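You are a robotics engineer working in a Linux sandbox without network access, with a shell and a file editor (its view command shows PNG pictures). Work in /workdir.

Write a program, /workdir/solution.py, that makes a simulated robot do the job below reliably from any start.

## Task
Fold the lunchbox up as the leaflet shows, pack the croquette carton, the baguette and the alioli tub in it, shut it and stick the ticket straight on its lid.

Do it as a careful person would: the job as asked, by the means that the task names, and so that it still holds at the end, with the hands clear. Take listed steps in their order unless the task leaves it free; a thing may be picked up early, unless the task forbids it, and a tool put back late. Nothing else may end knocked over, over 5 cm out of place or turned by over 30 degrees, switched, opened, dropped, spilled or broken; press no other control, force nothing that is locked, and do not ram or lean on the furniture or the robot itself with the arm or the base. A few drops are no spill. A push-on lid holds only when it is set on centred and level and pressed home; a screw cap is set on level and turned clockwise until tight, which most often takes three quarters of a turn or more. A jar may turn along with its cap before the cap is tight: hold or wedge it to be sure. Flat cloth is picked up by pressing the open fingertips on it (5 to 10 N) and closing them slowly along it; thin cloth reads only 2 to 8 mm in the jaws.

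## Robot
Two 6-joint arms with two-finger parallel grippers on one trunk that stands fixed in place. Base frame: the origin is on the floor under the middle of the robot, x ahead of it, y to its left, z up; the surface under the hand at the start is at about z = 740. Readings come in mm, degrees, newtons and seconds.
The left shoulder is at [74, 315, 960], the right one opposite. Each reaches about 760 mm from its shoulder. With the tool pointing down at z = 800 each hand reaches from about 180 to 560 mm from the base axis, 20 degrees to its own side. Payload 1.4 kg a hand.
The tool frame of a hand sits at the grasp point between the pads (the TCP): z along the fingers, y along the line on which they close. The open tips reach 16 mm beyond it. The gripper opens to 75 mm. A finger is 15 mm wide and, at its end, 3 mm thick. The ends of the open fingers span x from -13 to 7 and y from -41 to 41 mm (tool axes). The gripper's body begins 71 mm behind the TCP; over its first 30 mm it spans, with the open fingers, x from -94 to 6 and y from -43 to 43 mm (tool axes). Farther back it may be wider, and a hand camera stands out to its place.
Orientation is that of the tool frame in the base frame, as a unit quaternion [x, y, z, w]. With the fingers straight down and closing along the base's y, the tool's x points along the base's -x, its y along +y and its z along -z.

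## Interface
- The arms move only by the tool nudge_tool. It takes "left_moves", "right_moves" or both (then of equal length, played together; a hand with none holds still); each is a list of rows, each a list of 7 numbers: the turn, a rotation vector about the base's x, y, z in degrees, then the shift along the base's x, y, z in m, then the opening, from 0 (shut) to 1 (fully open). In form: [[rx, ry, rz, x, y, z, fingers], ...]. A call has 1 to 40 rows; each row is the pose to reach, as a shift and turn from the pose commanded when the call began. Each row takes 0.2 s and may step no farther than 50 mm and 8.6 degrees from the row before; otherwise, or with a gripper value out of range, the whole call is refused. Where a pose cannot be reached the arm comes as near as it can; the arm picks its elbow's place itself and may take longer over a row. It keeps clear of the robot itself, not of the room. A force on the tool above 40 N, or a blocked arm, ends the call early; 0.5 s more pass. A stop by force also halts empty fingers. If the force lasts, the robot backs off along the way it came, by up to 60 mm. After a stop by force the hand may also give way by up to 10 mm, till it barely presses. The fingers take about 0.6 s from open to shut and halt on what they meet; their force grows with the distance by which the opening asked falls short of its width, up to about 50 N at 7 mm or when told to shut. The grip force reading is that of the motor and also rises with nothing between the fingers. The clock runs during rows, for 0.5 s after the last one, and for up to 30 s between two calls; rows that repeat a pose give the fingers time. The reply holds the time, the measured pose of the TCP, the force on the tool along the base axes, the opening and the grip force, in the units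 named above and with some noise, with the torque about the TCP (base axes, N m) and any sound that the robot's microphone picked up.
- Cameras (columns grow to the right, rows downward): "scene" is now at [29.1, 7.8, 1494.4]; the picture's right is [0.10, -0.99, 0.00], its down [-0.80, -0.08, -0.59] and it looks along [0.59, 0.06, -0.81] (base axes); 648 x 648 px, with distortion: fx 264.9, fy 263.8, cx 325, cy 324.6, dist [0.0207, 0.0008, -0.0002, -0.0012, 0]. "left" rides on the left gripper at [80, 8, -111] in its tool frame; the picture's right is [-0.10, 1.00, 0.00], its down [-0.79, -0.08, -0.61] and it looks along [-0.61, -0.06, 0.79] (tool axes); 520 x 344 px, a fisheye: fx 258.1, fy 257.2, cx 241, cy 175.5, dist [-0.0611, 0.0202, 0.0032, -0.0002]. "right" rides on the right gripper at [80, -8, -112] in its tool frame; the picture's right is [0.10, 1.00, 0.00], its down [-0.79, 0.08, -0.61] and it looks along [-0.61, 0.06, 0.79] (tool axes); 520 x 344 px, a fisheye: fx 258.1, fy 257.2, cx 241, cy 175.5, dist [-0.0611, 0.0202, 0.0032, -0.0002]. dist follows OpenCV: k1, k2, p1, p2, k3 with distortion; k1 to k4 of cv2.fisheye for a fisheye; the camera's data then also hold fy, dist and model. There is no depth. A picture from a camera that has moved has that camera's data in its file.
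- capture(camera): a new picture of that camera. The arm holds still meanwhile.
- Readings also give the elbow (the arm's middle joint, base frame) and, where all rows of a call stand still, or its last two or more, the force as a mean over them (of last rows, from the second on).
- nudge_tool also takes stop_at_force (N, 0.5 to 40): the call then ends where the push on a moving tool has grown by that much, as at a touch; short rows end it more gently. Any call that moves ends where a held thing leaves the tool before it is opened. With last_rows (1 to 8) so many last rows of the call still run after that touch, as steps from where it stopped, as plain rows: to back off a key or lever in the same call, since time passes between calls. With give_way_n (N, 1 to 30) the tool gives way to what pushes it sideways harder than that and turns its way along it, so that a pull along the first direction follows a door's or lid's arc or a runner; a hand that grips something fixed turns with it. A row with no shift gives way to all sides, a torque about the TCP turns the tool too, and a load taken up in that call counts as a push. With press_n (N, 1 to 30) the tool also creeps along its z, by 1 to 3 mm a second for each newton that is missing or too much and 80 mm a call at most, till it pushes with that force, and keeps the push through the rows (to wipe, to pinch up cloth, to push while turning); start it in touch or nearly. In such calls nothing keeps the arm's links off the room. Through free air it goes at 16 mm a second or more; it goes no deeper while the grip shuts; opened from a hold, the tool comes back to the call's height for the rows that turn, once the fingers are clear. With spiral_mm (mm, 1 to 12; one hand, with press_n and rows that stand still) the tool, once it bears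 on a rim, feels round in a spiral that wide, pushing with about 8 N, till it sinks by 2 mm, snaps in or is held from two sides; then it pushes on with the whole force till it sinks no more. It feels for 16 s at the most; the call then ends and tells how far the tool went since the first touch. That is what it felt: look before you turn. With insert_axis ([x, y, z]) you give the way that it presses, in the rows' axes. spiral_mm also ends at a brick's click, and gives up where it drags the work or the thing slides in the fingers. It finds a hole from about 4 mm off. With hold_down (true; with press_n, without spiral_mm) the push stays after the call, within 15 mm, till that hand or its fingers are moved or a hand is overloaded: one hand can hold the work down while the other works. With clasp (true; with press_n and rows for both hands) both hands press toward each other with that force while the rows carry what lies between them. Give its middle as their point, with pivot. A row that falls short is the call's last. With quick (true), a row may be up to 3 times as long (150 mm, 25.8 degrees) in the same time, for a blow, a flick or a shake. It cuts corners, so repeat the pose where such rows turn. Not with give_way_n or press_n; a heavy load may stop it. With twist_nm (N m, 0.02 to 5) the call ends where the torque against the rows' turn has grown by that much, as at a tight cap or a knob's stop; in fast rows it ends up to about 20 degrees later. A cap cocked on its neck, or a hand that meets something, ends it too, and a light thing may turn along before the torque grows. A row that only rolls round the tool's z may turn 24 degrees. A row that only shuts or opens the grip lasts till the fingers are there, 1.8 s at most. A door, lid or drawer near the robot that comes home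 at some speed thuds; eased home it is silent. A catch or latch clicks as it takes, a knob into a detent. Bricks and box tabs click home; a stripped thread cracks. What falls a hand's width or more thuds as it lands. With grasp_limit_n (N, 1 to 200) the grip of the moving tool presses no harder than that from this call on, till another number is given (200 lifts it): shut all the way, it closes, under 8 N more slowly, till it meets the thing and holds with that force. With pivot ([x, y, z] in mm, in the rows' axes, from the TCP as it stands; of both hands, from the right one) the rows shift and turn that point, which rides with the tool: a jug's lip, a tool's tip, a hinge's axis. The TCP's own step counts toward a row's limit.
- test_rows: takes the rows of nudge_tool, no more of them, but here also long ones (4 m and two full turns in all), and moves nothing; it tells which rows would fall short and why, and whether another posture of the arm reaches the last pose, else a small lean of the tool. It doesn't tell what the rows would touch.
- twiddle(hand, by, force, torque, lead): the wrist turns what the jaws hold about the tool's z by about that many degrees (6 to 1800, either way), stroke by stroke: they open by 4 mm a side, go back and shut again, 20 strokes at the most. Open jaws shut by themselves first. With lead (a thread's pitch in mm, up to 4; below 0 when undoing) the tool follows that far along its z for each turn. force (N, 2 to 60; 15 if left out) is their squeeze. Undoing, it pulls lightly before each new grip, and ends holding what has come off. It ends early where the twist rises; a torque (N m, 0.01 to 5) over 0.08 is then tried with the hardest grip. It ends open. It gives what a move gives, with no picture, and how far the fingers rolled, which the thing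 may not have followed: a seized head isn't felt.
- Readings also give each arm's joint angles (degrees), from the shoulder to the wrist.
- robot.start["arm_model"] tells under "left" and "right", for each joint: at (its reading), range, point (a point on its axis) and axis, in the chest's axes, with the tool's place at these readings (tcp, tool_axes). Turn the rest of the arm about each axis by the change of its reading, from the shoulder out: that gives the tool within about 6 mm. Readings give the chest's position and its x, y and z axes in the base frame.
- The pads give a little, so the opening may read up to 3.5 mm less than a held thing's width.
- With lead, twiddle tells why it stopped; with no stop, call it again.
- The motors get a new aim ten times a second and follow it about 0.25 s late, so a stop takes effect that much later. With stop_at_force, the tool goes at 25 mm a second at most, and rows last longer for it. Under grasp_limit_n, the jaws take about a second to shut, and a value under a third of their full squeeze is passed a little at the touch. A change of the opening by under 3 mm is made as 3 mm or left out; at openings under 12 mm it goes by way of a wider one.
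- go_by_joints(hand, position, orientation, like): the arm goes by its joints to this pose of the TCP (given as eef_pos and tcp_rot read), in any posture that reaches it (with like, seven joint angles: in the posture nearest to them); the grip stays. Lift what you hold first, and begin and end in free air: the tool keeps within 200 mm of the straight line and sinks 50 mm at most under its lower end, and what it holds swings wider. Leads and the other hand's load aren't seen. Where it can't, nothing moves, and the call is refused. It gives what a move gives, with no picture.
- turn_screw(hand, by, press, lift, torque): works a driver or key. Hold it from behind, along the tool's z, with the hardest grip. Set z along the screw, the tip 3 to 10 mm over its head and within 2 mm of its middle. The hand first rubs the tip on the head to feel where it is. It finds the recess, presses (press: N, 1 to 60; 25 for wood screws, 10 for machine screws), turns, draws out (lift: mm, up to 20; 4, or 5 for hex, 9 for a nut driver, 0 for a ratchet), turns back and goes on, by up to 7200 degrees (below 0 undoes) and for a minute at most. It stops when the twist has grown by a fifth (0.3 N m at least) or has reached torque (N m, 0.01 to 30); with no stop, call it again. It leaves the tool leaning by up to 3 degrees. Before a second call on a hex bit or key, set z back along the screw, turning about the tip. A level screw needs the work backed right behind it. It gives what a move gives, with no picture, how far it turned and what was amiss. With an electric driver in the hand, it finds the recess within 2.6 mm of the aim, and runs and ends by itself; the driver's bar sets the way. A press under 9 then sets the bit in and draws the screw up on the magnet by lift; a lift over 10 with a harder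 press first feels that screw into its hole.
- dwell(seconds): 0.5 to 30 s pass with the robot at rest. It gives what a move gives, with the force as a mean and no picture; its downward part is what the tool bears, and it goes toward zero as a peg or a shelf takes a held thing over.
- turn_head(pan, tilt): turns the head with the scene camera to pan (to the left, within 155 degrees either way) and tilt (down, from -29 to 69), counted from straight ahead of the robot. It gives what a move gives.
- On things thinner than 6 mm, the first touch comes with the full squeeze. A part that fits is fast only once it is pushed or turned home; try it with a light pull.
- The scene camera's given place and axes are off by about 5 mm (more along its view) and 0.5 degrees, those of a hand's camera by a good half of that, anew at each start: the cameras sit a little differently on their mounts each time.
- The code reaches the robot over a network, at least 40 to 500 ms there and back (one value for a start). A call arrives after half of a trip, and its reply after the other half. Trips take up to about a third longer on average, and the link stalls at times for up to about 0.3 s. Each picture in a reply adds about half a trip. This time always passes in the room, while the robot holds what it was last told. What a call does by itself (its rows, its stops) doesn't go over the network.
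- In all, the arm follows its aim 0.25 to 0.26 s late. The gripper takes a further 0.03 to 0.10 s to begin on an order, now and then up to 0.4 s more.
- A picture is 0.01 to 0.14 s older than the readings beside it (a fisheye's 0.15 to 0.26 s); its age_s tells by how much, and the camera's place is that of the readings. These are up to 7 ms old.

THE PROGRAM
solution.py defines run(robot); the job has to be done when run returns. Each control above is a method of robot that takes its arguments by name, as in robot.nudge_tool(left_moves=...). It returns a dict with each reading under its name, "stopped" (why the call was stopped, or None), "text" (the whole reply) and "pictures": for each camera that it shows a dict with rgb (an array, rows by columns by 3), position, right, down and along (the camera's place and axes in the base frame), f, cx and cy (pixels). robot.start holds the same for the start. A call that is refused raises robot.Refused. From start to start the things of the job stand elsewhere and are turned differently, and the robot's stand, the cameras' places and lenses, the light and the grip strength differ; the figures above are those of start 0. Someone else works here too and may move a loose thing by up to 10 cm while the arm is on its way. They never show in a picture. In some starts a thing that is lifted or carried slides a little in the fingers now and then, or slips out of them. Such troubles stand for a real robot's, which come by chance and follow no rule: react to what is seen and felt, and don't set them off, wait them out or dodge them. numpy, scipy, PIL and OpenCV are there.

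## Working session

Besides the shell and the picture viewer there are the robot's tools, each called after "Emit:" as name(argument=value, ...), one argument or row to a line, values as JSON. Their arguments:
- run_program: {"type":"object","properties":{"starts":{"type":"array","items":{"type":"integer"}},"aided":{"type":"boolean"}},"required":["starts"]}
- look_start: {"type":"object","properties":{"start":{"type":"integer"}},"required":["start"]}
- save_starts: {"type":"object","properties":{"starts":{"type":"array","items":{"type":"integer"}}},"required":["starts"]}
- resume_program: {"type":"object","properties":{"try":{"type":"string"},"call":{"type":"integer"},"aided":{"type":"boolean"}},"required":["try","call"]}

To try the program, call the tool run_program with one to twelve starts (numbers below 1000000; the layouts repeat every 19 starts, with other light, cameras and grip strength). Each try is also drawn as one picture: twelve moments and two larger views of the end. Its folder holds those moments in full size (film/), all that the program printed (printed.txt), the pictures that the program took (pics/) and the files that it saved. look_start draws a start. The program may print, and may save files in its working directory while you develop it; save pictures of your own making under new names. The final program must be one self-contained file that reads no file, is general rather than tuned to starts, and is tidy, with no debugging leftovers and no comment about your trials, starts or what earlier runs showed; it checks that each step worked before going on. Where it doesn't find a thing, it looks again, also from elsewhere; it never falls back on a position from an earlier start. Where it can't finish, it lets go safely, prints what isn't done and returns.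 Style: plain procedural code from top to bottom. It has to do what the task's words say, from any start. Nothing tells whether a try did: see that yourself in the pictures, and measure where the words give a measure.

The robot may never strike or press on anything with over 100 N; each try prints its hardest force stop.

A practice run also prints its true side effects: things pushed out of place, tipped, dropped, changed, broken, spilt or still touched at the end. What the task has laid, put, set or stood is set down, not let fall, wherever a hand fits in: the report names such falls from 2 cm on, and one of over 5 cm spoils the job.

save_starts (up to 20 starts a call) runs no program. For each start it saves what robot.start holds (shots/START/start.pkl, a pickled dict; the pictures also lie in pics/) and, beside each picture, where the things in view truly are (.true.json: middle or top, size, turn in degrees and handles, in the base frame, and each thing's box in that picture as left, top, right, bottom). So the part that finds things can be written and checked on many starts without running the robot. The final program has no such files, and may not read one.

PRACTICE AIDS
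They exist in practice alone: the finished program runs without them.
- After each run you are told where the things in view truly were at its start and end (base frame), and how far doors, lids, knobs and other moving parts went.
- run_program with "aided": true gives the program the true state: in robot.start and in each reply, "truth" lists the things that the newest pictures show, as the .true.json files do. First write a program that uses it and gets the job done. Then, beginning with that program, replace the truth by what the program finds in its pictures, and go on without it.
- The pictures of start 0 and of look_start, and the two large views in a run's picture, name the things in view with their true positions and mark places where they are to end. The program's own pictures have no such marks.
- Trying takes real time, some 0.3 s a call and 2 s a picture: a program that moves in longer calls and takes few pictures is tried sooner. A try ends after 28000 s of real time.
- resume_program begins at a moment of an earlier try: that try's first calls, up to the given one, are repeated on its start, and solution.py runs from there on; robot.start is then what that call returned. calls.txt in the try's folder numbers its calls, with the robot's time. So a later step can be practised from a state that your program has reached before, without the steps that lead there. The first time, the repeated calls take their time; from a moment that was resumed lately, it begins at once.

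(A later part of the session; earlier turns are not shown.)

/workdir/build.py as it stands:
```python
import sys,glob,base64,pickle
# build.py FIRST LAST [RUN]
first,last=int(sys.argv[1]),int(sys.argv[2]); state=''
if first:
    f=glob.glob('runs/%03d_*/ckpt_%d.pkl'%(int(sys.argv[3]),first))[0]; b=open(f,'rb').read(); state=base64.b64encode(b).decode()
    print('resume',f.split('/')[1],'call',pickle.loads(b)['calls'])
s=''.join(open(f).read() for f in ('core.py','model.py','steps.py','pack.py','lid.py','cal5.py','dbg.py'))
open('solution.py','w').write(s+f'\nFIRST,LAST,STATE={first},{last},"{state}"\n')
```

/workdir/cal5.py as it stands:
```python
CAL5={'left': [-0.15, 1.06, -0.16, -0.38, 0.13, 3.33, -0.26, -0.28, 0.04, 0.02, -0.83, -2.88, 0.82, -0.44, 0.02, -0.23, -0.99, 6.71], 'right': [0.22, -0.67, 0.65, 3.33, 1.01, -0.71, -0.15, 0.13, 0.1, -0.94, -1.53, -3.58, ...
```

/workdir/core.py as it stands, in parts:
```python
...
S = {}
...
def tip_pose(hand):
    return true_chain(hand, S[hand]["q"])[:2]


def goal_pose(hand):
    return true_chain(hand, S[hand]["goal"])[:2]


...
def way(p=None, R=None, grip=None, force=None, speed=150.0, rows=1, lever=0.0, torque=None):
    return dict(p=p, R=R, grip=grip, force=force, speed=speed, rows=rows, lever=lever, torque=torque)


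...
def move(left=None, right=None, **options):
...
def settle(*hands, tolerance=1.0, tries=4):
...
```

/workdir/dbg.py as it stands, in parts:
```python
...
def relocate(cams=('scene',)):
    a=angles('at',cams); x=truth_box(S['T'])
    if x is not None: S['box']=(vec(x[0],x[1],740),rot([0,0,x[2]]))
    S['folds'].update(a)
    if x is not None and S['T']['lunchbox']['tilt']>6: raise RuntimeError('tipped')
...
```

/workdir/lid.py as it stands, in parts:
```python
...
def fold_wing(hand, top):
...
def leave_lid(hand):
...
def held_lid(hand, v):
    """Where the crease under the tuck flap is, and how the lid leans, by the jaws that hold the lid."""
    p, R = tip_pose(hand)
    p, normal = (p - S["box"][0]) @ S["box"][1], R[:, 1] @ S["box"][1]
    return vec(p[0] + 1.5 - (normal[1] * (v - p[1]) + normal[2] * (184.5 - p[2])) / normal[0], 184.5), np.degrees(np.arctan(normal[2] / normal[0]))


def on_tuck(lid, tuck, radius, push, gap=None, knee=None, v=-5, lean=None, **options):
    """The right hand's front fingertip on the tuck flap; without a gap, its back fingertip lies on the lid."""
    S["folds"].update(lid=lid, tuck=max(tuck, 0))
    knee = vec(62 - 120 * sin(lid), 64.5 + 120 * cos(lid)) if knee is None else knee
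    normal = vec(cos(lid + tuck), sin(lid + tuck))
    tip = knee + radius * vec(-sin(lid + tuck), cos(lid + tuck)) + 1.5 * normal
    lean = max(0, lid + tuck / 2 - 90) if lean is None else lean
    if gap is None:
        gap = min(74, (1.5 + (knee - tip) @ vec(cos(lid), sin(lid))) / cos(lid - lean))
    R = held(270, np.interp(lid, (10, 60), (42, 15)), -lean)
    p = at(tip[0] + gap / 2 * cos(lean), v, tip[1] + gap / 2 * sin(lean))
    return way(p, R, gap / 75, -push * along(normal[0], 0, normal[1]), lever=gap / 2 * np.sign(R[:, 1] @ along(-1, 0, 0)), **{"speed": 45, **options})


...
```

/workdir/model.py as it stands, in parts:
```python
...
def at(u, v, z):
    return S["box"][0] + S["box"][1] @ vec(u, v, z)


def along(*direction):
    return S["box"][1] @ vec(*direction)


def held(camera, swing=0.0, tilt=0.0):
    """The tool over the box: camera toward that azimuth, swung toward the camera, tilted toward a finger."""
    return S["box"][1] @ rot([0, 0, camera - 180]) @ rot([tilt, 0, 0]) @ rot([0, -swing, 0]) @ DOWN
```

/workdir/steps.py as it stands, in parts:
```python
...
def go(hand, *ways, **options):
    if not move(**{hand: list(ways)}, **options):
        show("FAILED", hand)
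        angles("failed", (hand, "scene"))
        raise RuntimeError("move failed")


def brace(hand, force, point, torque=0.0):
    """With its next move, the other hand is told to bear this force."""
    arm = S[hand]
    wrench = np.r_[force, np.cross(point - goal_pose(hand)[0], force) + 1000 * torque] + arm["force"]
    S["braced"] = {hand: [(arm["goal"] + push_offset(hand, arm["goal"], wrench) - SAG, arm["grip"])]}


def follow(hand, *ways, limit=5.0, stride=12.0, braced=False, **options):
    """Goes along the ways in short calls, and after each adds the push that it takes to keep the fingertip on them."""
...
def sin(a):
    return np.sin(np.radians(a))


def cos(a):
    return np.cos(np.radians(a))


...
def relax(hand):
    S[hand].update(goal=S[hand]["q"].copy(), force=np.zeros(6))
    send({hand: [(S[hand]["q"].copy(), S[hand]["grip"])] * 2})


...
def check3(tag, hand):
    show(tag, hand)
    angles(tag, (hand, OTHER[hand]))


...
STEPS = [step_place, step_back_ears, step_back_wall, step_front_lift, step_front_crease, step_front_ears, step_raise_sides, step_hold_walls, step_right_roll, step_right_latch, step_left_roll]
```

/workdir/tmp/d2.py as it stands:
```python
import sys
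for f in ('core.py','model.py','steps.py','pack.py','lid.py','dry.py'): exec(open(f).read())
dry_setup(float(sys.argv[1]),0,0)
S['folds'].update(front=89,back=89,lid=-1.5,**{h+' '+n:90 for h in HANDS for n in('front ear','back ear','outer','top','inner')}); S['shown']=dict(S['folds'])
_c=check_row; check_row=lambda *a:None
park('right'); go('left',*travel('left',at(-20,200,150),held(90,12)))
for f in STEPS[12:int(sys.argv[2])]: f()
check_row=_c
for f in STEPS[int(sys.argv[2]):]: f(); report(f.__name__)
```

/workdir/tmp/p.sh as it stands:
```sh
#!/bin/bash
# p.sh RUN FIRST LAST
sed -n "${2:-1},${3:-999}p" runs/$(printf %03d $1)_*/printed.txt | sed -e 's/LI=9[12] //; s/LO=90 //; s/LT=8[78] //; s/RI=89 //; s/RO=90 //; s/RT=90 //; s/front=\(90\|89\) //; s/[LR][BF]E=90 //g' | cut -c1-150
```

View /workdir/start0/pics/000_scene.png

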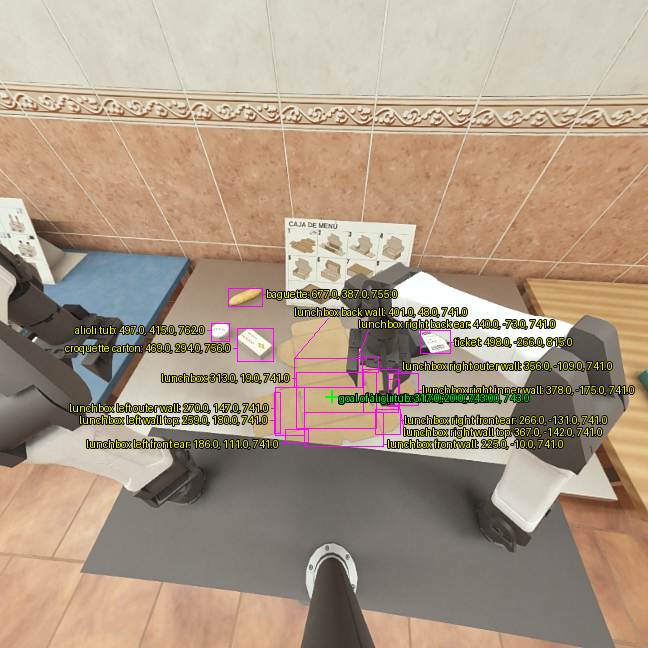

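```bash
cd /workdir && ls runs | tail -8; ls runs/061*; ls runs/061*/film; tmp/p.sh 61; cat dry.py; cat lib0.py
```

```text
054_start5
055_start5
056_start5
057_start5
058_start5
059_start5
060_start5
061_start5
calls.txt
ckpt_14.pkl
ckpt_15.pkl
ckpt_16.pkl
ckpt_17.pkl
film
film.png
pics
printed.txt
solution.py
00_632s.png
01_666s.png
02_666s.png
03_675s.png
04_694s.png
05_694s.png
06_729s.png
07_729s.png
08_758s.png
09_789s.png
10_789s.png
11_790s.png
===== 13 step_crease_tuck call 588
  ## at #589 [397.6  -1.    1.9]  back=90 RW=78
gripped t=683 r tip [ 63.4   9.8 203.5] err [ 0.9 -0.2  2. ] rot 0.1 F [-1.  0.  0.] M [-5.  1. -6.] gap 2.1
  ## gripped #597 [398.1  -1.    1.8]  back=90 RW=78 tuck=1
roll 15 t=685 r tip [ 58.3  10.4 203.1] err [0.2 0.4 2.2] rot 0.4 F [3. 1. 1.] M [-10.  29.   4.] gap 2.1
  ## roll 15 #600 [398.3  -1.    1.9]  back=90 RW=78 tuck=15
roll 40 t=687 r tip [ 51.5   9.8 199.6] err [-0.1 -0.2  2.1] rot 0.2 F [2. 1. 1.] M [-4. 27. -4.] gap 2.1
  ## roll 40 #603 [398.3  -1.    1.9]  back=90 RW=78 tuck=40
roll 62 t=689 r tip [ 47.2   9.8 193.4] err [-0.3 -0.2  1. ] rot 0.4 F [-0. -1.  2.] M [ 9. 24. 17.] gap 2.1
  ## roll 62 #606 [398.9  -0.    1.7]  back=90 RW=78 tuck=62
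roll 80 t=691 r tip [ 45.8  10.6 188.8] err [0.  0.6 1.4] rot 0.3 F [-0. -1.  2.] M [-0. 29. 21.] gap 2.1
  ## roll 80 #609 [399.3   0.9   1.9]  back=90 RW=78 tuck=80
handle t=694 r tip [ 48.4  10.  190.8] err [-1.5  0.  -5.1] rot 0.3 F [-1. -1. 10.] M [ -1. -15.   1.] gap 2.1
  ## handle #612 [399.9   1.    1.7]  back=90 RW=78 tuck=50
===== 14 step_left_wing call 612
  ## at #613 [399.9   1.    1.7]  back=90 RW=78 tuck=50
opened t=697 l tip [ 35.8  78.8 107.2] err [ 0.3  0.2 -2.8] rot 0.6 F [ 3.  1. -2.] M [ 0.  1. -1.] gap 74.7
  ## opened #616 [399.9   1.    1.7]  back=90 RW=78 tuck=50
half t=714 l tip [ 53.6 102.9 112.1] err [1.  0.8 2.1] rot 1.1 F [-1.  2. -1.] M [-3.  1. -7.] gap 44.4
  ## half #633 [399.9   1.    1.7]  back=90 LW=74 RW=78 tuck=49
swept t=718 l tip [ 55.9  74.1 110.8] err [4.7 0.8 0.8] rot 0.7 F [ 1.  4. -0.] M [-4.  4. -7.] gap 37.8
  ## swept #639 [399.9   1.    1.7]  back=90 LW=129 RW=78 tuck=49
over t=720 l tip [ 53.9  65.2 109.7] err [-0.2  5.  -0.3] rot 1.1 F [-1.  3. -0.] M [-3.  0. -3.] gap 17.7
  ## over #643 [399.7   0.9   2. ]  back=90 LW=152 RW=78 tuck=49
opened t=723 l tip [ 35.1  64.9 108.1] err [-0.4 -0.7 -1.9] rot 0.5 F [ 3.  0. -2.] M [-4.  2. -8.] gap 75.0
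  ## opened #646 [399.7   0.9   2. ]  back=90 LW=82 RW=78 tuck=49
  ## at #651 [399.9   0.9   2.1]  LW=82 RW=78 tuck=39
===== 15 step_fold_tuck call 651
  ## at #652 [399.9   0.9   2.1]  LW=82 RW=78 tuck=39
lid 0 39 t=738 r tip [ 62.4  -6.  216.9] err [-1.6 -1.   0.3] rot 0.8 F [4. 1. 2.] M [-1. -9.  1.] gap 52.2
  ## lid 0 39 #661 [399.7   0.9   2. ]  back=90 LW=82 lid=2 RW=78 tuck=40
lid 8 70 t=743 r tip [ 35.3  -5.  192.6] err [ 2.8  0.  -0.5] rot 0.6 F [ 1. -0.  2.] M [8. 6. 4.] gap 51.9
  ## lid 8 70 #667 [399.7   0.9   2. ]  back=91 LW=82 lid=17 RW=78 tuck=47
lid 10 85 t=745 r tip [ 24.8  -7.3 178.3] err [-1.4 -2.3 -2.4] rot 1.1 F [ 1. -1.  7.] M [-3. 17.  6.] gap 49.2
  ## lid 10 85 #671 [399.7   0.9   2. ]  back=91 LW=82 lid=25 RW=81 tuck=47
lid 5 100 t=748 r tip [ 36.6  -4.6 174.7] err [ 1.   0.4 -0.4] rot 0.4 F [-2. -2.  7.] M [ 2. 28.  5.] gap 46.2
  ## lid 5 100 #675 [401.9   2.2   2.2]  back=91 LW=82 lid=25 RW=81 tuck=40
lid 0 115 t=750 r tip [ 49.9  -3.8 180.8] err [ 5.6  1.2 11.8] rot 2.0 F [-6. -4.  9.] M [-5. 39.  2.] gap 38.7
  ## lid 0 115 #679 [402.8   2.3   2.7]  back=91 LW=82 lid=18 RW=78 tuck=40
lid 0 130 t=752 r tip [ 61.   -2.2 184.1] err [14.   2.8 24.1] rot 4.5 F [-4. -5. 12.] M [-7. 36.  6.] gap 33.0
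  ## lid 0 130 #683 [402.8   2.3   2.7]  back=89 LW=82 lid=12 RW=78 tuck=40
lid 0 145 t=753 r tip [ 71.2  -1.6 186. ] err [20.6  3.4 33.4] rot 6.5 F [-5. -6. 12.] M [-4. 36.  4.] gap 26.1
  ## lid 0 145 #686 [403.3   2.8   2.4] tilt 3 back=88 LW=82 lid=10 RW=78 tuck=40
  ## at #691 [393.6  -0.   -0.9]  back=91 LW=82 lid=11 RW=78 tuck=39
===== 16 step_shut call 691
  ## at #692 [393.6  -0.   -0.9]  back=91 LW=82 lid=11 RW=78 tuck=39
lid 15 t=764 r tip [ -5.8  -7.6 150.6] err [-6.3 -2.6 -8.9] rot 2.0 F [4. 1. 0.] M [ 3. -4.  5.] gap 75.0
  ## lid 15 #698 [392.6  -0.8  -0.9]  back=91 LW=82 lid=18 RW=78 tuck=39
lid 30 t=767 r tip [-27.8  -9.  144.2] err [-4.6 -4.  -6. ] rot 1.9 F [ 0. -0. -1.] M [ 3. -8.  7.] gap 75.0
  ## lid 30 #703 [369.   -0.   -2.8]  back=91 LW=82 lid=18 RW=78 tuck=39
lid 45 t=770 r tip [-38.4  -5.9 139. ] err [ 5.3 -0.9  4.1] rot 1.4 F [ 0. -1. -0.] M [ 1. -2.  5.] gap 75.0
  ## lid 45 #708 [357.3   1.7  -3.2]  back=91 LW=82 lid=17 RW=78 tuck=39
lid 55 t=772 r tip [-53.6  -0.8 119.2] err [ 1.3  4.2 -2.8] rot 1.4 F [ 1. -1.  2.] M [  2. -14.   4.] gap 75.0
  ## lid 55 #712 [342.1   3.2  -4. ]  back=91 LW=82 lid=22 RW=79 tuck=39
lid 63 t=774 r tip [-59.9  -3.4 115.7] err [2.2 1.6 5.3] rot 1.1 F [1. 0. 3.] M [ 3. -7.  3.] gap 75.0
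  ## lid 63 #716 [334.2   2.7  -5.5]  back=91 LW=82 lid=22 RW=79 tuck=41
lid 70 t=776 r tip [-58.6  -4.3 107.1] err [8.5 0.7 7.7] rot 2.0 F [1. 0. 8.] M [-30. -28.   6.] gap 75.0
  ## lid 70 #719 [334.    2.7  -5.5]  back=91 LW=82 lid=22 RW=79 tuck=50
lid 80 t=778 r tip [-56.2  -3.5  99.7] err [15.6  1.5 16.7] rot 3.8 F [ 1. -2. 18.] M [ -9. -74.   0.] gap 75.0
  ## lid 80 #723 [334.    2.9  -5.7]  back=91 LW=82 lid=20 RW=79 tuck=62
lid 88 t=780 r tip [-56.6  -3.5  97.4] err [16.8  1.5 27.9] rot 5.0 F [-3. -3. 22.] M [-42. -82. -10.] gap 75.0
  ## lid 88 #727 [334.    2.9  -5.7]  back=91 LW=82 lid=22 RW=79 tuck=62
pressed t=782 r tip [-59.   -6.1  92.6] err [14.5 -1.  26.6] rot 4.5 F [-3. -4. 26.] M [ -28. -100.    5.] gap 75.0
  ## pressed #730 [334.3   2.9  -5.7]  back=91 LW=82 lid=22 RW=79 tuck=62
shut t=786 r tip [  0.  -61.3 228.8] err [ 0.  -1.3 -1.2] rot 0.8 F [-0.  1. -3.] M [ 1. -8. -1.] gap 75.0
  ## shut #734 [332.    4.1  -5. ]  LW=82 lid=2 RW=78 tuck=27
  ## at #735 [332.    4.1  -5. ]  LW=82 lid=2 RW=78 tuck=27
# offline check of reach and clearances: exec after core.py+model.py+steps
import pickle,types
A=np.array; np.set_printoptions(precision=1,suppress=True,linewidth=200)
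def hand_points(gap,hand):
    P=[];L=[]
    for sg in (1,-1):
        for k in np.linspace(0,1,16):
            z=16-74*k; x0=-3-77*k; th=3+21*k
            for x in np.linspace(x0,6,2+int(8*k)):
                for y in (0,th): P.append((x,sg*(gap/2+y),z)); L.append('tip' if k<0.15 else 'finger')
    w=max(45,gap/2+25)
    for z in (-58,-85):
        for x in np.linspace(-94,6,11):
            for y in np.linspace(-w,w,11):
                if z==-58 and abs(y)<gap/2: P.append((x,y,-70))
                else: P.append((x,y,z))
                L.append('rail')
    for z in np.arange(-85,-230,-15):
        for a in np.radians(np.arange(0,360,30)): P.append((-44+32*np.cos(a),32*np.sin(a),z)); L.append('wrist')
    cy=8 if hand=='left' else -8
    for x in np.arange(-10,75,8): P.append((x,cy,-120)); L.append('stalk')
    for d in np.r_[np.eye(3),-np.eye(3),A([[a,b,c] for a in(1,-1) for b in(1,-1) for c in (1,-1)])/1.73]: P.append(A([88,cy,-118])+17*d); L.append('cam')
    return A(P)-TIP,A(L)
def slab_dist(P,poly):
    a=poly[:,:2]; b=np.roll(a,-1,0); X=P[:,None,:2]-a; E=b-a
    t=np.clip((X*E).sum(2)/(E*E).sum(1),0,1); d=np.linalg.norm(X-t[...,None]*E,axis=2).min(1)
    c=((a[:,1]>P[:,None,1])!=(b[:,1]>P[:,None,1]))&(X[...,0]<E[:,0]*X[...,1]/np.where(E[:,1]==0,1e-9,E[:,1]))
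    d=np.where(c.sum(1)%2==1,0,d)
    return np.hypot(d,np.maximum(abs(P[:,2]-1.5)-1.5,0))
AL,AX=pickle.load(open('tmp/armfit.pkl','rb'))
def spheres(h,q):
    p,R,pts,ax=chain(h,q)
    f=unit(pts[3]-pts[2]); F=[(pts[3],np.c_[f,ax[3],np.cross(f,ax[3])]),(pts[3],np.c_[ax[4],ax[3],np.cross(ax[4],ax[3])]),(pts[5],np.c_[ax[4],np.cross(ax[5],ax[4]),ax[5]]),(p,R)]
    return A([F[l][0]+F[l][1]@x[:3] for l,x in zip(AL,AX)])
def arm_gap(ql,qr):
    return (np.linalg.norm(spheres('left',ql)[:,None]-spheres('right',qr),axis=2)-AX[:,3,None]-AX[:,3]).min()
REPORT={}; QR={}
def note(key,d,info):
    if d<REPORT.get(key,(1e9,))[0]: REPORT[key]=(d,info)
def world_points(h,q,grip):
    p,R,pts,_=true_chain(h,q); P,L=hand_points(grip*75,h); W=P@R.T+p
    return W,L,pts
def check_row(state,folds,moving,forces={}):
    C={h:world_points(h,*state[h]) for h in HANDS}; F=panel_frames(folds)
    for h in moving:
        W,L,pts=C[h]; Bx=(W-S['box'][0])@S['box'][1]; tip=(true_chain(h,state[h][0])[0]-S['box'][0])@S['box'][1]
        q=state[h][0]; lo,hi=QR.get(h,(q,q)); QR[h]=(np.minimum(lo,q),np.maximum(hi,q))
        pc,Rc,_,_=chain(h,q+push_offset(h,q,forces.get(h,np.zeros(6)))); Wc=(hand_points(state[h][1]*75,h)[0]+TIP)@Rc.T+pc
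        d=np.hypot(np.maximum(Wc[:,0]-160,0),np.maximum(np.maximum(780-Wc[:,2],Wc[:,2]-865),0)); i=d.argmin(); note((h,'PLATE'),d[i]-20,(L[i],tip.round()))
        m=L!='tip'; i=np.where(m)[0][W[m,2].argmin()]; note((h,'table'),W[i,2]-740+5,(L[i],tip.round()))
    for h in HANDS:
        W,L,pts=C[h]; Bx=(W-S['box'][0])@S['box'][1]; tip=(true_chain(h,state[h][0])[0]-S['box'][0])@S['box'][1]; m=L!='tip'
        for n,P in PANELS.items():
            R,t=F[n]; d=slab_dist((Bx[m]-t)@R,P['outline']); i=d.argmin(); note((h,n),d[i],(L[m][i],tip.round()))
    from scipy.spatial import cKDTree
    tips=np.concatenate([((true_chain(h,state[h][0])[0]-S['box'][0])@S['box'][1]).round() for h in HANDS])
    def more(h):
        W,L,pts=C[h]; return W
    d,i=cKDTree(C['left'][0]).query(C['right'][0]); j=d.argmin(); note(('both','HANDS'),d[j],(C['right'][1][j],C['left'][1][i[j]],tips))
    note(('both','LIMIT'),arm_gap(*[state[h][0]+push_offset(h,state[h][0],forces.get(h,S[h]['force'])) for h in HANDS])-17,(tips,))
_way=way
def way(*a,**k):
    w=_way(*a,**k); w['folds']=dict(S['folds']); return w
def move(left=None,right=None,**opt):
    rows={}
    for h,ws in zip(HANDS,(left,right)):
        if not ws: continue
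        rows[h]=[]; prev=dict(S['shown'])
        for w in ws:
            st=trace(h,[w])
            for k,s in enumerate(st):
                f={n:prev.get(n,0)+(w['folds'].get(n,0)-prev.get(n,0))*(k+1)/len(st) for n in w['folds']}
                rows[h].append((s[0],s[1],f,s[2]))
            S[h].update(goal=st[-1][0],q=st[-1][0],grip=st[-1][1],force=st[-1][2]); prev=w['folds']
    n=max(len(r) for r in rows.values()); S['t']+=0.2*n+0.9
    for i in range(n):
        st={h:(rows[h][min(i,len(rows[h])-1)][:2] if h in rows else (S[h]['q'],S[h]['grip'])) for h in HANDS}
        f=max(rows.values(),key=len)[i][2]
        check_row(st,f,rows,{h:r[min(i,len(r)-1)][3] for h,r in rows.items()})
    S['shown']=f
    for h in HANDS: S['last'][h+'_finger_gap']=max(S[h]['grip']*75,S.get('drygap',0))
    return True
def settle(*a,**k): S['t']+=1.5
def report(tag,lim=8):
    print('==',tag,'t=%.0f'%S['t'],' '.join(f"{h[0]}:{QR[h][0].round().astype(int)}..{QR[h][1].round().astype(int)}" for h in QR))
    for k,(d,i) in REPORT.items():
        if d<lim: print('    ',k[0],k[1],'%.0f'%d,*i)
    REPORT.clear(); QR.clear(); S['misses']=0
def angles(*a,**k): return {}
def show(*a,**k): pass
def relocate(*a,**k): pass
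def dry_setup(x,y,yaw,start=5):
    setup(types.SimpleNamespace(start=pickle.load(open(f'shots/{start}/start.pkl','rb'))))
    S.update(box=(vec(x,y,740),rot([0,0,yaw])),folds={},shown={},t=0,dry=True)
    S['robot']=types.SimpleNamespace(dwell=lambda **k:None)
def relax(h): S[h]['force']=np.zeros(6)
def tb(p): return p
print=(lambda P:lambda *a,**k:None if str(a[0]).startswith('      f') else P(*a,**k))(print)
DRYFOOD={'croquette carton':[649,225,-86],'baguette':[661,354,151],'alioli tub':[465,390,42]}; SEEN={}
def spot(name):
    SEEN[name]=SEEN.get(name,0)+1
    return DRYFOOD[name] if SEEN[name]==1 else (540,240,-86)
def foods(): pass
import numpy as np, cv2
from scipy.spatial.transform import Rotation as Rot
from scipy.optimize import least_squares
np.set_printoptions(precision=1, suppress=True, linewidth=200)
A=np.array
def rv(v): return Rot.from_rotvec(np.radians(v)).as_matrix()
def tov(R): return np.degrees(Rot.from_matrix(R).as_rotvec())
DOWN=np.diag([-1.,1,-1])
def unit(v):
    v=A(v,float); return v/np.linalg.norm(v)
def frame(z,x):
    z=unit(z); x=A(x,float); x=unit(x-z*(x@z)); return np.c_[x,np.cross(z,x),z]
J=[0,1,3,4,5,6]
class Kin:
    def __init__(s,start,hand):
        m=start['arm_model'][hand]
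        s.at=A(m['at'])[J]; s.rng=A(m['range'])[J]; s.pt=A(m['point'])[J]+[0,0,960]; s.ax=A(m['axis'])[J]
        s.ax/=np.linalg.norm(s.ax,axis=1)[:,None]
        s.tcp=A(m['tcp'])+[0,0,960]; s.R0=Rot.from_matrix(A(m['tool_axes']).T).as_matrix()
    def fk(s,q,full=False):
        R=np.eye(3); t=np.zeros(3); P=[];X=[]
        for i in range(6):
            P.append(R@s.pt[i]+t); X.append(R@s.ax[i])
            Ri=cv2.Rodrigues(s.ax[i]*np.radians(q[i]-s.at[i]))[0]
            t=t+R@(s.pt[i]-Ri@s.pt[i]); R=R@Ri
        if full: return R@s.tcp+t,R@s.R0,A(P),A(X)
        return R@s.tcp+t,R@s.R0
    def ik(s,p,R,q0=None,it=60):
        q=A(s.at if q0 is None else q0,float).copy()
        for _ in range(it):
            pp,RR,P,X=s.fk(q,True)
            e=np.r_[p-pp,200*cv2.Rodrigues(R@RR.T)[0].ravel()]
            if np.linalg.norm(e)<0.05: break
            Jm=np.r_[np.cross(X,pp-P).T,200*X.T]
            dq=np.degrees(np.linalg.solve(Jm.T@Jm+100*np.eye(6),Jm.T@e))
            dq*=min(1,20/np.abs(dq).max())
            q=np.clip(q+dq,s.rng[:,0],s.rng[:,1])
        return q,np.linalg.norm(e)
class Bot:
    def __init__(s,robot):
        s.r=robot; s.last=robot.start
        s.cmd={h:s.pose(h) for h in ('left','right')}
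        s.grip={h:min(1,s.last[h+'_finger_gap']/75) for h in ('left','right')}
    def pose(s,h):
        return A(s.last[h+'_eef_pos'],float),Rot.from_quat(s.last[h+'_tcp_rot']).as_matrix()
    def rows(s,h,wps,step=40,turn=7):
        p,R=s.cmd[h]; g=s.grip[h]; out=[]
        for (p1,R1,g1) in wps:
            p1=p if p1 is None else A(p1,float); R1=R if R1 is None else R1; g1=g if g1 is None else g1
            v=tov(R1@R.T); n=int(max(1,np.ceil(np.linalg.norm(p1-p)/step),np.ceil(np.linalg.norm(v)/turn)))
            for i in range(1,n+1): out.append((p+(p1-p)*i/n,rv(v*i/n)@R,g1))
            p,R,g=p1,R1,g1
        return out
    def move(s,left=None,right=None,step=40,turn=7,**kw):
        T={h:s.rows(h,w,step,turn) for h,w in (('left',left),('right',right)) if w}
        n=max(len(t) for t in T.values())
        for t in T.values(): t+= [t[-1]]*(n-len(t))
        for i in range(0,n,40):
            a={}
            for h,t in T.items():
                p0,R0=s.cmd[h]
                a[h+'_moves']=[[*map(float,tov(R@R0.T)),*map(float,(p-p0)/1000),float(g)] for p,R,g in t[i:i+40]]
            s.last=s.r.nudge_tool(**a,**kw)
            for h,t in T.items():
                p,R,g=t[i:i+40][-1]; s.cmd[h]=(p,R); s.grip[h]=g
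            if s.last['stopped']:
                print('STOPPED',s.last['stopped'])
                for h in T: s.cmd[h]=s.pose(h)
                break
        return s.last
    def show(s,tag=''):
        for h in ('left','right'):
            p,R=s.pose(h); print(tag,h,p,'err',p-s.cmd[h][0],tov(R@s.cmd[h][1].T),'F',s.last[h+'_contact_force'],'gap',s.last[h+'_finger_gap'],'q',s.last[h+'_joint angles'])
CAM_AL=A([-0.61,-0.06,0.79])
def cam_R(c):
    return Rot.from_matrix(np.c_[c['right'],c['down'],c['along']]).as_matrix()
def proj_c(c,X):
    X=np.atleast_2d(X); k=c['dist']
    if c['model']=='fisheye':
        r=np.hypot(X[:,0],X[:,1])+1e-9; t=np.arctan2(r,X[:,2]); t2=t*t
        s=t*(1+t2*(k[0]+t2*(k[1]+t2*(k[2]+t2*k[3]))))/r
        x,y=X[:,0]*s,X[:,1]*s
    else:
        a,b=X[:,0]/X[:,2],X[:,1]/X[:,2]; r2=a*a+b*b; s=1+r2*(k[0]+r2*(k[1]+r2*k[4]))
        x=a*s+2*k[2]*a*b+k[3]*(r2+2*a*a); y=b*s+k[2]*(r2+2*b*b)+2*k[3]*a*b
    return np.c_[c['f']*x+c['cx'],c['fy']*y+c['cy']]
def proj(c,P): return proj_c(c,(np.atleast_2d(P)-A(c['position']))@cam_R(c))
def rays_c(c,uv):
    uv=np.atleast_2d(A(uv,float)); k=A(c['dist'],float)
    x=(uv[:,0]-c['cx'])/c['f']; y=(uv[:,1]-c['cy'])/c['fy']
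    if c['model']=='fisheye':
        td=np.hypot(x,y)+1e-9; t=td.copy()
        for _ in range(12):
            t2=t*t; t=td/(1+t2*(k[0]+t2*(k[1]+t2*(k[2]+t2*k[3]))))
        return np.c_[x/td*np.sin(t),y/td*np.sin(t),np.cos(t)]
    n=cv2.undistortPoints(np.c_[x,y][:,None],np.eye(3),k)[:,0]
    d=np.c_[n,np.ones(len(n))]; return d/np.linalg.norm(d,axis=1)[:,None]
def back(c,uv,z):
    d=rays_c(c,uv)@cam_R(c).T; o=A(c['position'])
    return o+d*((z-o[2])/d[:,2])[:,None]
```

```bash
cd /workdir && cp lid.py tmp/lid_old2.py && python3 - <<'E'
s=open('lid.py').read()
i=s.index('def on_tuck(')
s=s[:i]+'''def on_tuck(knee, angle, radius, gap=0.0, lean=None, push=0.0, moment=0.0, press=0.0, **options):
    """The right hand's upper fingertip on the outside of the tuck flap."""
    S["folds"]["tuck"] = angle
    lean = angle if lean is None else lean
    R = held(270, 42, -lean)
    p = at(knee[0] - radius * sin(angle) - gap / 2 * cos(lean), 10, knee[1] + radius * cos(angle) - gap / 2 * sin(lean))
    return way(p, R, gap / 75, along(-push * cos(angle), 0, -push * sin(angle) - press), torque=along(0, -moment, 0),
               lever=gap / 2 * np.sign(R[:, 1] @ along(0, 0, 1)), **{"speed": 60, **options})


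def step_crease_tuck():
    knee, lid = held_lid("left", 10)
    knee[0] -= 1.5
    w = on_tuck(knee, 0, 17)
    go("right", way(at(45, -190, 215), held(270, 45), 0.6), way(w["p"] + along(0, -100, 20), w["R"]), way(w["p"], speed=80))
    settle("right")
    go("right", way(grip=0, rows=5), grasp_limit_n=200)
    check3("gripped", "right")
    brace("left", np.zeros(3), w["p"], along(0, 0.15, 0))
    go("right", *[on_tuck(knee, angle, 17, moment=0.27) for angle in (15, 40, 62, 80)])
    check3("rolled", "right")
    brace("left", np.zeros(3), w["p"])
    go("right", on_tuck(knee, 45, 20, 0, 50), on_tuck(knee, 40, 30, 30, 60), on_tuck(knee, 45, 41, 30, 70))
    check3("slid", "right")
    for angle, push in ((70, 3.5), (95, 6), (115, 6), (135, 6), (150, 6)):
        follow("right", on_tuck(knee, angle, 41, 30, 76, push), limit=2.5, braced=True)
        check3("push %d" % angle, "right")
    brace("left", np.zeros(3), w["p"])
    go("right", on_tuck(knee, 125, 41, 30, 76, 2), on_tuck(knee, 95, 41, 36, 76))
    check3("rest", "right")
    go("right", on_tuck(knee, 85, 24, 40, 80), on_tuck(knee, 82, 22, 0, 82, rows=4), on_tuck(knee, 82, 22, 0, 82, press=9, rows=2))
    check3("handle", "right")


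def step_left_wing():
    leave_lid("left")
    fold_wing("left", 154)
    leave_lid("left")
    relax("right")
    p, R = tip_pose("right")
    move(right=[way(p + [0, 0, -14], grip=0.55, rows=4)])
    go("right", way(p + along(-55, -10, -14), speed=80))
    relocate(("left",))


def on_knee(lid, press, clear=0.0, **options):
    """The flat back of the right hand's lower finger on the crease between lid and tuck flap."""
    S["folds"]["lid"] = lid
    lean = np.interp(lid, (30, 90), (72, 50))
    R = held(270, 42, -lean)
    p = at(62 - 121 * sin(lid), 0, 66 + 120 * cos(lid) + clear) + along(18 * sin(lean), 0, 5 - 18 * cos(lean) * (lid < 60))
    return way(p, R, 0, along(-2.2 * max(0, 1 - lid / 25) * (press > 0), 0, -press), **{"speed": 50, **options})


def step_shut():
    lid = S["folds"]["back"] + S["folds"].get("lid", 0) - 90
    w = on_knee(lid, 0, 25)
    go("right", way(goal_pose("right")[0] + along(-5, 0, 55), w["R"], 0), w, on_knee(lid, 0, 8))
    settle("right")
    go("right", on_knee(lid, 0, speed=20), dict(on_knee(lid, 6), rows=2))
    for lid, press in ((12, 6), (25, 5), (40, 4), (52, 3), (60, 3), (66, 3), (72, 3), (80, 3), (88, 3)):
        follow("right", on_knee(lid, press), limit=2)
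        check3("lid %d" % lid, "right")
    for press in (8, 15):
        go("right", on_knee(90, press), dict(on_knee(90, press), rows=3))
        check3("pressed", "right")
    go("right", way(rows=3), way(goal_pose("right")[0] + [0, 0, 25], speed=40), way(at(0, -60, 230), held(250, 35)))
    S["robot"].dwell(seconds=3)
    check3("shut", "right")


STEPS += [step_right_wing, step_crease_tuck, step_left_wing, step_shut]
'''
open('lid.py','w').write(s)
E
python3 tmp/d2.py 398 13
```

```text
== step_crease_tuck t=81 r:[  0  10  67 -79  38 -89]..[ 48  37 148  72  96 -53]
     left lid 0 finger [ 64.  79. 110.]
     left left wing 0 finger [ 64.  79. 110.]
     right tuck 0 finger [ 49.  10. 197.]
MISS right 5 [385.  -0. 914.] [ 53.  28. 155. -86. 100. -84.]
== step_left_wing t=117 l:[  -6   33   81   -4   16 -109]..[ 12  50 116  66  20 -53] r:[ 46  28 144 -86  93 -84]..[ 53  32 155 -77 100 -84]
     left lid 0 finger [ 56.  60. 110.]
     left left wing 0 finger [ 76. 122. 110.]
     right tuck 0 finger [ 42.  10. 188.]
== step_shut t=161 r:[ 29   2  94 -68  68 -80]..[ 53  26 154  46 100 -35]
     right PLATE -6 wrist [-45.  -0.  71.]
     right front 7 finger [-45.  -0.  71.]
     right lid 0 finger [ 84.  -0. 188.]
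     right tuck 0 rail [ 84.  -0. 210.]
```

```bash
cd /workdir && python3 - <<'E'
s=open('lid.py').read()
s=s.replace('''    lean = np.interp(lid, (30, 90), (72, 50))
    R = held(270, 42, -lean)
    p = at(62 - 121 * sin(lid), 0, 66 + 120 * cos(lid) + clear) + along(18 * sin(lean), 0, 5 - 18 * cos(lean) * (lid < 60))
''','''    R = held(270, 42, -np.interp(lid, (60, 90), (52, 44)))
    p = at(80 - 121 * sin(lid), 0, 63.5 + 120 * cos(lid) + clear + np.interp(lid, (73, 90), (0, 5)))
''').replace('on_tuck(knee, 85, 24, 40, 80), on_tuck(knee, 82, 22, 0, 82, rows=4), on_tuck(knee, 82, 22, 0, 82, press=9, rows=2)','on_tuck(knee, 85, 24, 40, 77), on_tuck(knee, 79, 22, 0, 79, rows=4), on_tuck(knee, 79, 22, 0, 79, press=9, rows=2)')
s=s.replace('move(right=[way(p + [0, 0, -14], grip=0.55, rows=4)])\n    go("right", way(p + along(-55, -10, -14), speed=80))','move(right=[way(p + [0, 0, -8], held(270, 42, -72), grip=0.55, rows=4)])\n    S["folds"]["tuck"] = 108\n    go("right", way(p + along(-55, -30, -8), held(270, 42, -66), speed=80))')
open('lid.py','w').write(s)
E
python3 tmp/d2.py 398 13; python3 build.py 13 15 60
```

```text
== step_crease_tuck t=81 r:[  0  10  67 -79  38 -89]..[ 48  37 148  72  96 -53]
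     left lid 0 finger [ 64.  79. 110.]
     left left wing 0 finger [ 64.  79. 110.]
     right tuck 0 finger [ 49.  10. 197.]
== step_left_wing t=117 l:[  -6   33   81   -4   16 -109]..[ 12  50 116  66  20 -53] r:[ 45   7 142 -68  91 -81]..[ 48  24 154 -53  93 -72]
     left lid 0 finger [ 56.  60. 110.]
     left left wing 0 finger [ 76. 122. 110.]
     right tuck 1 finger [ 42.  10. 189.]
== step_shut t=162 r:[ 29 -10  94 -50  68 -69]..[ 50  23 150  46  91 -35]
     right PLATE 6 rail [-41.  -0.  69.]
     right lid 0 finger [ 85.  -0. 183.]
     right tuck 0 finger [ 85.  -0. 183.]
resume 060_start5 call 588
```

Emit:
resume_program(
  try="060_start5",
  call=588,
  aided=true,
)

```text
start 5: the program ran to its end; ended at 785 s after 134 calls; force stops 0; side effects: none; picture: runs/062_start5/film.png
truly, at the start (base frame, mm): lunchbox middle [352.0, 15.0, 741.0], turned -94.0 degrees; croquette carton middle [649.0, 225.0, 756.0], turned -86.0 degrees; lunchbox inside top [356.0, 14.0, 743.0], turned -94.0 degrees; baguette middle [661.0, 354.0, 755.0], turned 151.0 degrees; alioli tub middle [465.0, 390.0, 762.0], turned 42.0 degrees; ticket middle [598.0, -298.0, 815.0], turned -98.0 degrees; lunchbox left inner wall middle [365.0, 218.0, 741.0], turned to 0.0 degrees (shut 90.0, open 0.0); lunchbox right front ear middle [252.0, -107.0, 741.0], turned to -0.0 degrees (shut 90.0, open 0.0); lunchbox left wall top middle [363.0, 184.0, 741.0], turned to 0.0 degrees (shut 90.0, open 0.0); lunchbox left outer wall middle [361.0, 149.0, 741.0], turned to 0.0 degrees (shut 90.0, open 0.0); lunchbox front wall middle [260.0, 21.0, 741.0], turned to 0.0 degrees (shut 90.0, open 0.0); lunchbox right outer wall middle [343.0, -120.0, 741.0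], turned to 0.0 degrees (shut 90.0, open 0.0); lunchbox right wall top middle [341.0, -155.0, 741.0], turned to 0.0 degrees (shut 90.0, open 0.0); lunchbox left back ear middle [452.0, 136.0, 741.0], turned to 0.0 degrees (shut 90.0, open 0.0); lunchbox left front ear middle [269.0, 148.0, 741.0], turned to -0.0 degrees (shut 90.0, open 0.0); lunchbox right inner wall middle [339.0, -189.0, 741.0], turned to 0.0 degrees (shut 90.0, open 0.0)
truly, at the end (base frame, mm): lunchbox middle [396.0, -4.0, 741.0], turned -87.0 degrees; croquette carton middle [377.0, -29.0, 759.0], turned -87.0 degrees; ticket middle [598.0, -298.0, 815.0], turned -98.0 degrees; lunchbox left wall top middle [391.0, 96.0, 805.0], turned to 87.5 degrees (shut 90.0, open 0.0); lunchbox left lid wing middle [388.0, 88.0, 818.0], turned to 88.2 degrees (shut 90.0, open 0.0); lunchbox left outer wall middle [391.0, 99.0, 773.0], turned to 89.6 degrees (shut 90.0, open 0.0); lunchbox tuck flap middle [333.0, -8.0, 855.0], turned to 67.6 degrees (shut 90.0, open 0.0); lunchbox lid middle [406.0, -4.0, 838.0], turned to 55.4 degrees (shut 90.0, open 0.0); lunchbox right lid wing middle [398.0, -97.0, 818.0], turned to 88.2 degrees (shut 90.0, open 0.0); lunchbox right wall top middle [402.0, -104.0, 805.0], turned to 90.0 degrees (shut 90.0, open 0.0); lunchbox back wall middle [457.0, -1.0, 773.0], turned to 91.2 degrees (shut 90.0, open 0.0); lunchbox right outer wall middle [402.0, -108.0, 773.0], turned to 89.6 degrees (shut 90.0, open 0.0); lunchbox front wall middle [335.0, -8.0, 773.0], turned to 91.0 degrees (shut 90.0, open 0.0); leaflet middle [814.0, 65.0, 873.0], turned -92.0 degrees; label feeder middle [641.0, -303.0, 777.0], turned -98.0 degrees
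truly, parts that move: lunchbox left inner wall turns from 90 (shut) to 0 (open) degrees: 0 at the start, 0 to 92.4 on the way, 91.8 at the end; lunchbox right front ear turns from 90 (shut) to 0 (open) degrees: -0 at the start, -0 to 89.6 on the way, 89.6 at the end; lunchbox left wall top turns from 90 (shut) to 0 (open) degrees: 0 at the start, 0 to 87.5 on the way, 87.5 at the end; lunchbox left outer wall turns from 90 (shut) to 0 (open) degrees: 0 at the start, 0 to 89.6 on the way, 89.6 at the end; lunchbox front wall turns from 90 (shut) to 0 (open) degrees: 0 at the start, 0 to 91.2 on the way, 91 at the end; lunchbox right outer wall turns from 90 (shut) to 0 (open) degrees: 0 at the start, 0 to 89.6 on the way, 89.6 at the end; lunchbox right wall top turns from 90 (shut) to 0 (open) degrees: 0 at the start, 0 to 90 on the way, 90 at the end; lunchbox left back ear turns from 90 (shut) to 0 (open) degrees: 0 at the start, 0 to 89.6 on the way, 89.6 at the end
k=91 LFE=90 LI=92 LO=90 LT=87 LW=82 lid=11 RT=90 RW=78 tuck=88
lid 25 t=755 r tip [ 25.9   1.4 167.4] err [-3.   1.4 -4.8] rot 1.2 F [1. 1. 7.] M [-7.  3.  2.] gap 0.0
  ## lid 25 #681 [399.8   1.2   3.3]  back=91 LFE=90 LI=92 LO=90 LT=87 LW=82 lid=24 RT=90 RW=80 tuck=86
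lid 40 t=759 r tip [  2.5   0.3 156.5] err [0.3 0.3 1. ] rot 0.5 F [-1. -1.  8.] M [-17.   9.  -6.] gap 0.0
  ## lid 40 #686 [396.7  -0.8   2.7]  back=91 front=90 LI=92 LO=90 LT=88 LW=86 lid=35 RT=90 RW=86 tuck=86
lid 52 t=762 r tip [-15.8  -2.4 132.5] err [-0.5 -2.4 -4.8] rot 1.3 F [1. 1. 4.] M [-2.  0.  1.] gap 0.0
  ## lid 52 #691 [402.4  -1.    4.7]  back=91 front=90 LI=92 LO=90 LT=88 LW=88 lid=51 RT=90 RW=88 tuck=86
lid 60 t=764 r tip [-27.2  -2.9 117.1] err [-2.5 -2.9 -6.4] rot 1.6 F [1. 1. 2.] M [-7.  0.  5.] gap 0.0
  ## lid 60 #695 [401.2  -0.9   4.7]  front=90 LI=92 LO=90 LT=88 LW=88 lid=60 RFE=90 RT=90 RW=88 tuck=86
lid 66 t=767 r tip [-30.4  -2.5 112.2] err [ 0.2 -2.5 -0.1] rot 0.7 F [1. 0. 4.] M [-0. -7.  6.] gap 0.0
  ## lid 66 #699 [401.3  -1.    4.7]  front=90 LO=90 LT=88 LW=88 lid=63 RFE=90 RO=90 RT=90 RW=88 tuck=86
lid 72 t=769 r tip [-34.3  -1.4  98.4] err [ 0.8 -1.4 -2.1] rot 0.7 F [-0. -2.  3.] M [-6. -2. -4.] gap 0.0
  ## lid 72 #703 [401.4  -1.    4.8]  back=91 front=90 LT=88 LW=89 lid=72 RFE=90 RO=90 RT=90 RW=89 tuck=86
lid 80 t=771 r tip [-38.3   1.2  90.5] err [0.9 1.2 4.1] rot 0.5 F [ 2. -0.  4.] M [-8. -7. -8.] gap 0.0
  ## lid 80 #707 [401.4  -1.    4.8]  back=91 front=90 LT=88 LW=89 lid=77 RFE=90 RO=90 RT=90 RW=89 tuck=83
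lid 88 t=774 r tip [-39.7   0.6  77. ] err [1.3 0.6 4.9] rot 1.0 F [-2. -2.  6.] M [ -5. -12.  -2.] gap 0.0
  ## lid 88 #711 [401.4  -1.    4.8]  back=91 front=90 LT=88 LW=89 lid=84 RFE=90 RO=90 RT=90 RW=89 tuck=67
pressed t=775 r tip [-42.    0.4  70.8] err [-1.   0.4  2.3] rot 0.5 F [-2. -2. 12.] M [ 1. -9. -7.] gap 0.0
  ## pressed #714 [401.4  -1.    4.8]  back=91 front=91 LI=92 LT=88 LW=89 lid=86 RO=90 RT=90 RW=89 tuck=57
pressed t=777 r tip [-46.7  -0.6  64.2] err [-5.7 -0.6 -4.3] rot 1.1 F [-1. -1. 16.] M [  4. -11.  -7.] gap 0.0
  ## pressed #717 [401.4  -1.    4.8]  back=91 front=91 LI=92 LT=88 LW=89 lid=87 RO=90 RT=90 RW=89 tuck=48
shut t=782 r tip [  3.2 -59.7 230.3] err [3.2 0.3 0.4] rot 1.0 F [-4. -1. -2.] M [ 2. -6. -1.] gap 0.0
  ## shut #721 [396.4  -4.1   3. ]  back=91 LI=92 LO=90 LT=88 LW=88 lid=55 RO=90 RT=90 RW=88 tuck=68
  ## at #722 [396.4  -4.2   3.1]  back=91 front=91 LO=90 LT=88 LW=88 lid=55 RO=90 RT=90 RW=88 tuck=68
```

```bash
cd /workdir && tmp/p.sh 62 1 45
```

```text
===== 13 step_crease_tuck call 588
  ## at #589 [397.6  -1.    1.9]  back=90 RW=78
gripped t=683 r tip [ 62.9  10.4 202.3] err [0.4 0.4 0.8] rot 0.2 F [-0.  0. -0.] M [-2.  2.  0.] gap 2.1
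  ## gripped #597 [397.8  -1.    1.7]  back=90 RW=78 tuck=1
rolled t=688 r tip [ 46.6  10.  188.7] err [0.8 0.  1.3] rot 0.4 F [ 1. -1.  2.] M [-1. 23.  8.] gap 2.1
  ## rolled #600 [399.2   0.7   1.7]  back=90 RW=78 tuck=79
slid t=692 r tip [ 30.2   9.5 204.3] err [ 1.8 -0.5  4.9] rot 0.8 F [ 1. -1.  3.] M [0. 5. 3.] gap 30.0
  ## slid #603 [398.7   0.4   1.4]  back=90 RW=78 tuck=47
push 70 t=694 r tip [ 18.9  11.6 179.8] err [-1.5  1.6 -4.1] rot 1.8 F [3. 0. 5.] M [3. 8. 5.] gap 30.3
  ## push 70 #607 [398.7   0.4   1.4]  back=90 RW=78 tuck=75
push 95 t=696 r tip [ 19.2   7.7 164.4] err [ 1.2 -2.3 -2. ] rot 0.7 F [1. 2. 6.] M [-0. -9.  3.] gap 30.6
  ## push 95 #611 [398.7   0.1   1.5]  back=90 RW=78 tuck=98
push 115 t=698 r tip [ 22.4   5.8 149.6] err [ 0.7 -4.2 -3. ] rot 1.1 F [-1. -0.  6.] M [-1. -8.  2.] gap 30.6
  ## push 115 #615 [398.7   0.1   1.5]  back=90 RW=78 tuck=124
push 135 t=700 r tip [ 29.9   2.9 131.2] err [ 0.  -7.1 -9.8] rot 2.5 F [-4. -1.  5.] M [-9. -6.  1.] gap 30.3
  ## push 135 #619 [398.2  -0.7   1.8]  back=90 RW=78 tuck=149
push 150 t=702 r tip [ 39.2   2.9 129.2] err [ 0.9 -7.  -4.7] rot 2.2 F [-6. -1.  2.] M [ 5. -3.  3.] gap 30.0
  ## push 150 #622 [396.7  -1.1   2. ]  back=90 LW=-1 lid=-1 RW=78 tuck=161
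rest t=703 r tip [ 17.9  12.7 166.7] err [0.6 2.7 3.2] rot 0.7 F [ 1.  0. -1.] M [ 1. -3.  2.] gap 36.0
  ## rest #625 [397.8  -0.5   2.1]  back=90 LW=-1 lid=-1 RW=78 tuck=96
handle t=706 r tip [ 34.3  13.4 184.3] err [-6.6  3.4 -4.4] rot 1.1 F [-2.  0.  8.] M [  1. -39. -17.] gap 2.1
  ## handle #628 [400.4   1.2   3.1]  back=89 LW=-2 lid=-1 RW=78 tuck=82
===== 14 step_left_wing call 628
  ## at #629 [400.4   1.2   3.1]  back=89 LW=-2 lid=-1 RW=78 tuck=82
opened t=709 l tip [ 36.   78.3 108.4] err [-1.1 -0.2 -1.6] rot 0.6 F [ 3.  1. -2.] M [-6.  0. -6.] gap 74.7
  ## opened #632 [400.3   1.1   3.4]  back=89 LW=-2 lid=-1 RW=78 tuck=82
half t=726 l tip [ 53.5 100.6 113.3] err [-0.7 -1.6  3.3] rot 1.4 F [ 0.  2. -2.] M [ 0.  3. -9.] gap 44.4
  ## half #649 [400.1   0.8   3.2]  back=90 LW=78 lid=-3 RW=78 tuck=83
swept t=730 l tip [ 58.7  73.4 111.5] err [5.9 0.1 1.5] rot 1.4 F [1. 3. 0.] M [ 1. -0. -5.] gap 37.8
  ## swept #655 [400.1   0.8   3.2]  back=90 LW=130 lid=-2 RW=78 tuck=83
over t=733 l tip [ 56.9  65.1 110.3] err [1.3 4.9 0.3] rot 1.2 F [-1.  2.  2.] M [ 1. -0. -6.] gap 17.4
  ## over #659 [399.8   1.2   3.3]  back=90 LW=153 lid=-3 RW=78 tuck=83
opened t=736 l tip [ 37.   65.1 108.3] err [-0.1 -0.4 -1.7] rot 0.7 F [ 4.  0. -2.] M [-1.  3. -5.] gap 75.0
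  ## opened #662 [399.8   1.2   3.3]  back=90 LW=82 lid=-3 RW=78 tuck=83
  ## at #667 [399.9   1.    3.2]  LW=82 lid=-1 RW=78 tuck=83
===== 15 step_shut call 667
  ## at #668 [399.9   1.    3.2]  LW=82 lid=-1 RW=78 tuck=83
lid 12 t=752 r tip [ 50.8   2.9 175.7] err [-4.1  2.9 -5.2] rot 1.7 F [2. 0. 8.] M [-13.  12.   2.] gap 0.0
  ## lid 12 #676 [399.8   1.2   3.3]  back=91 LW=82 lid=11 RW=78 tuck=88
lid 25 t=755 r tip [ 25.9   1.4 167.4] err [-3.   1.4 -4.8] rot 1.2 F [1. 1. 7.] M [-7.  3.  2.] gap 0.0
  ## lid 25 #681 [399.8   1.2   3.3]  back=91 LW=82 lid=24 RW=80 tuck=86
lid 40 t=759 r tip [  2.5   0.3 156.5] err [0.3 0.3 1. ] rot 0.5 F [-1. -1.  8.] M [-17.   9.  -6.] gap 0.0
  ## lid 40 #686 [396.7  -0.8   2.7]  back=91 LW=86 lid=35 RW=86 tuck=86
lid 52 t=762 r tip [-15.8  -2.4 132.5] err [-0.5 -2.4 -4.8] rot 1.3 F [1. 1. 4.] M [-2.  0.  1.] gap 0.0
  ## lid 52 #691 [402.4  -1.    4.7]  back=91 LW=88 lid=51 RW=88 tuck=86
```

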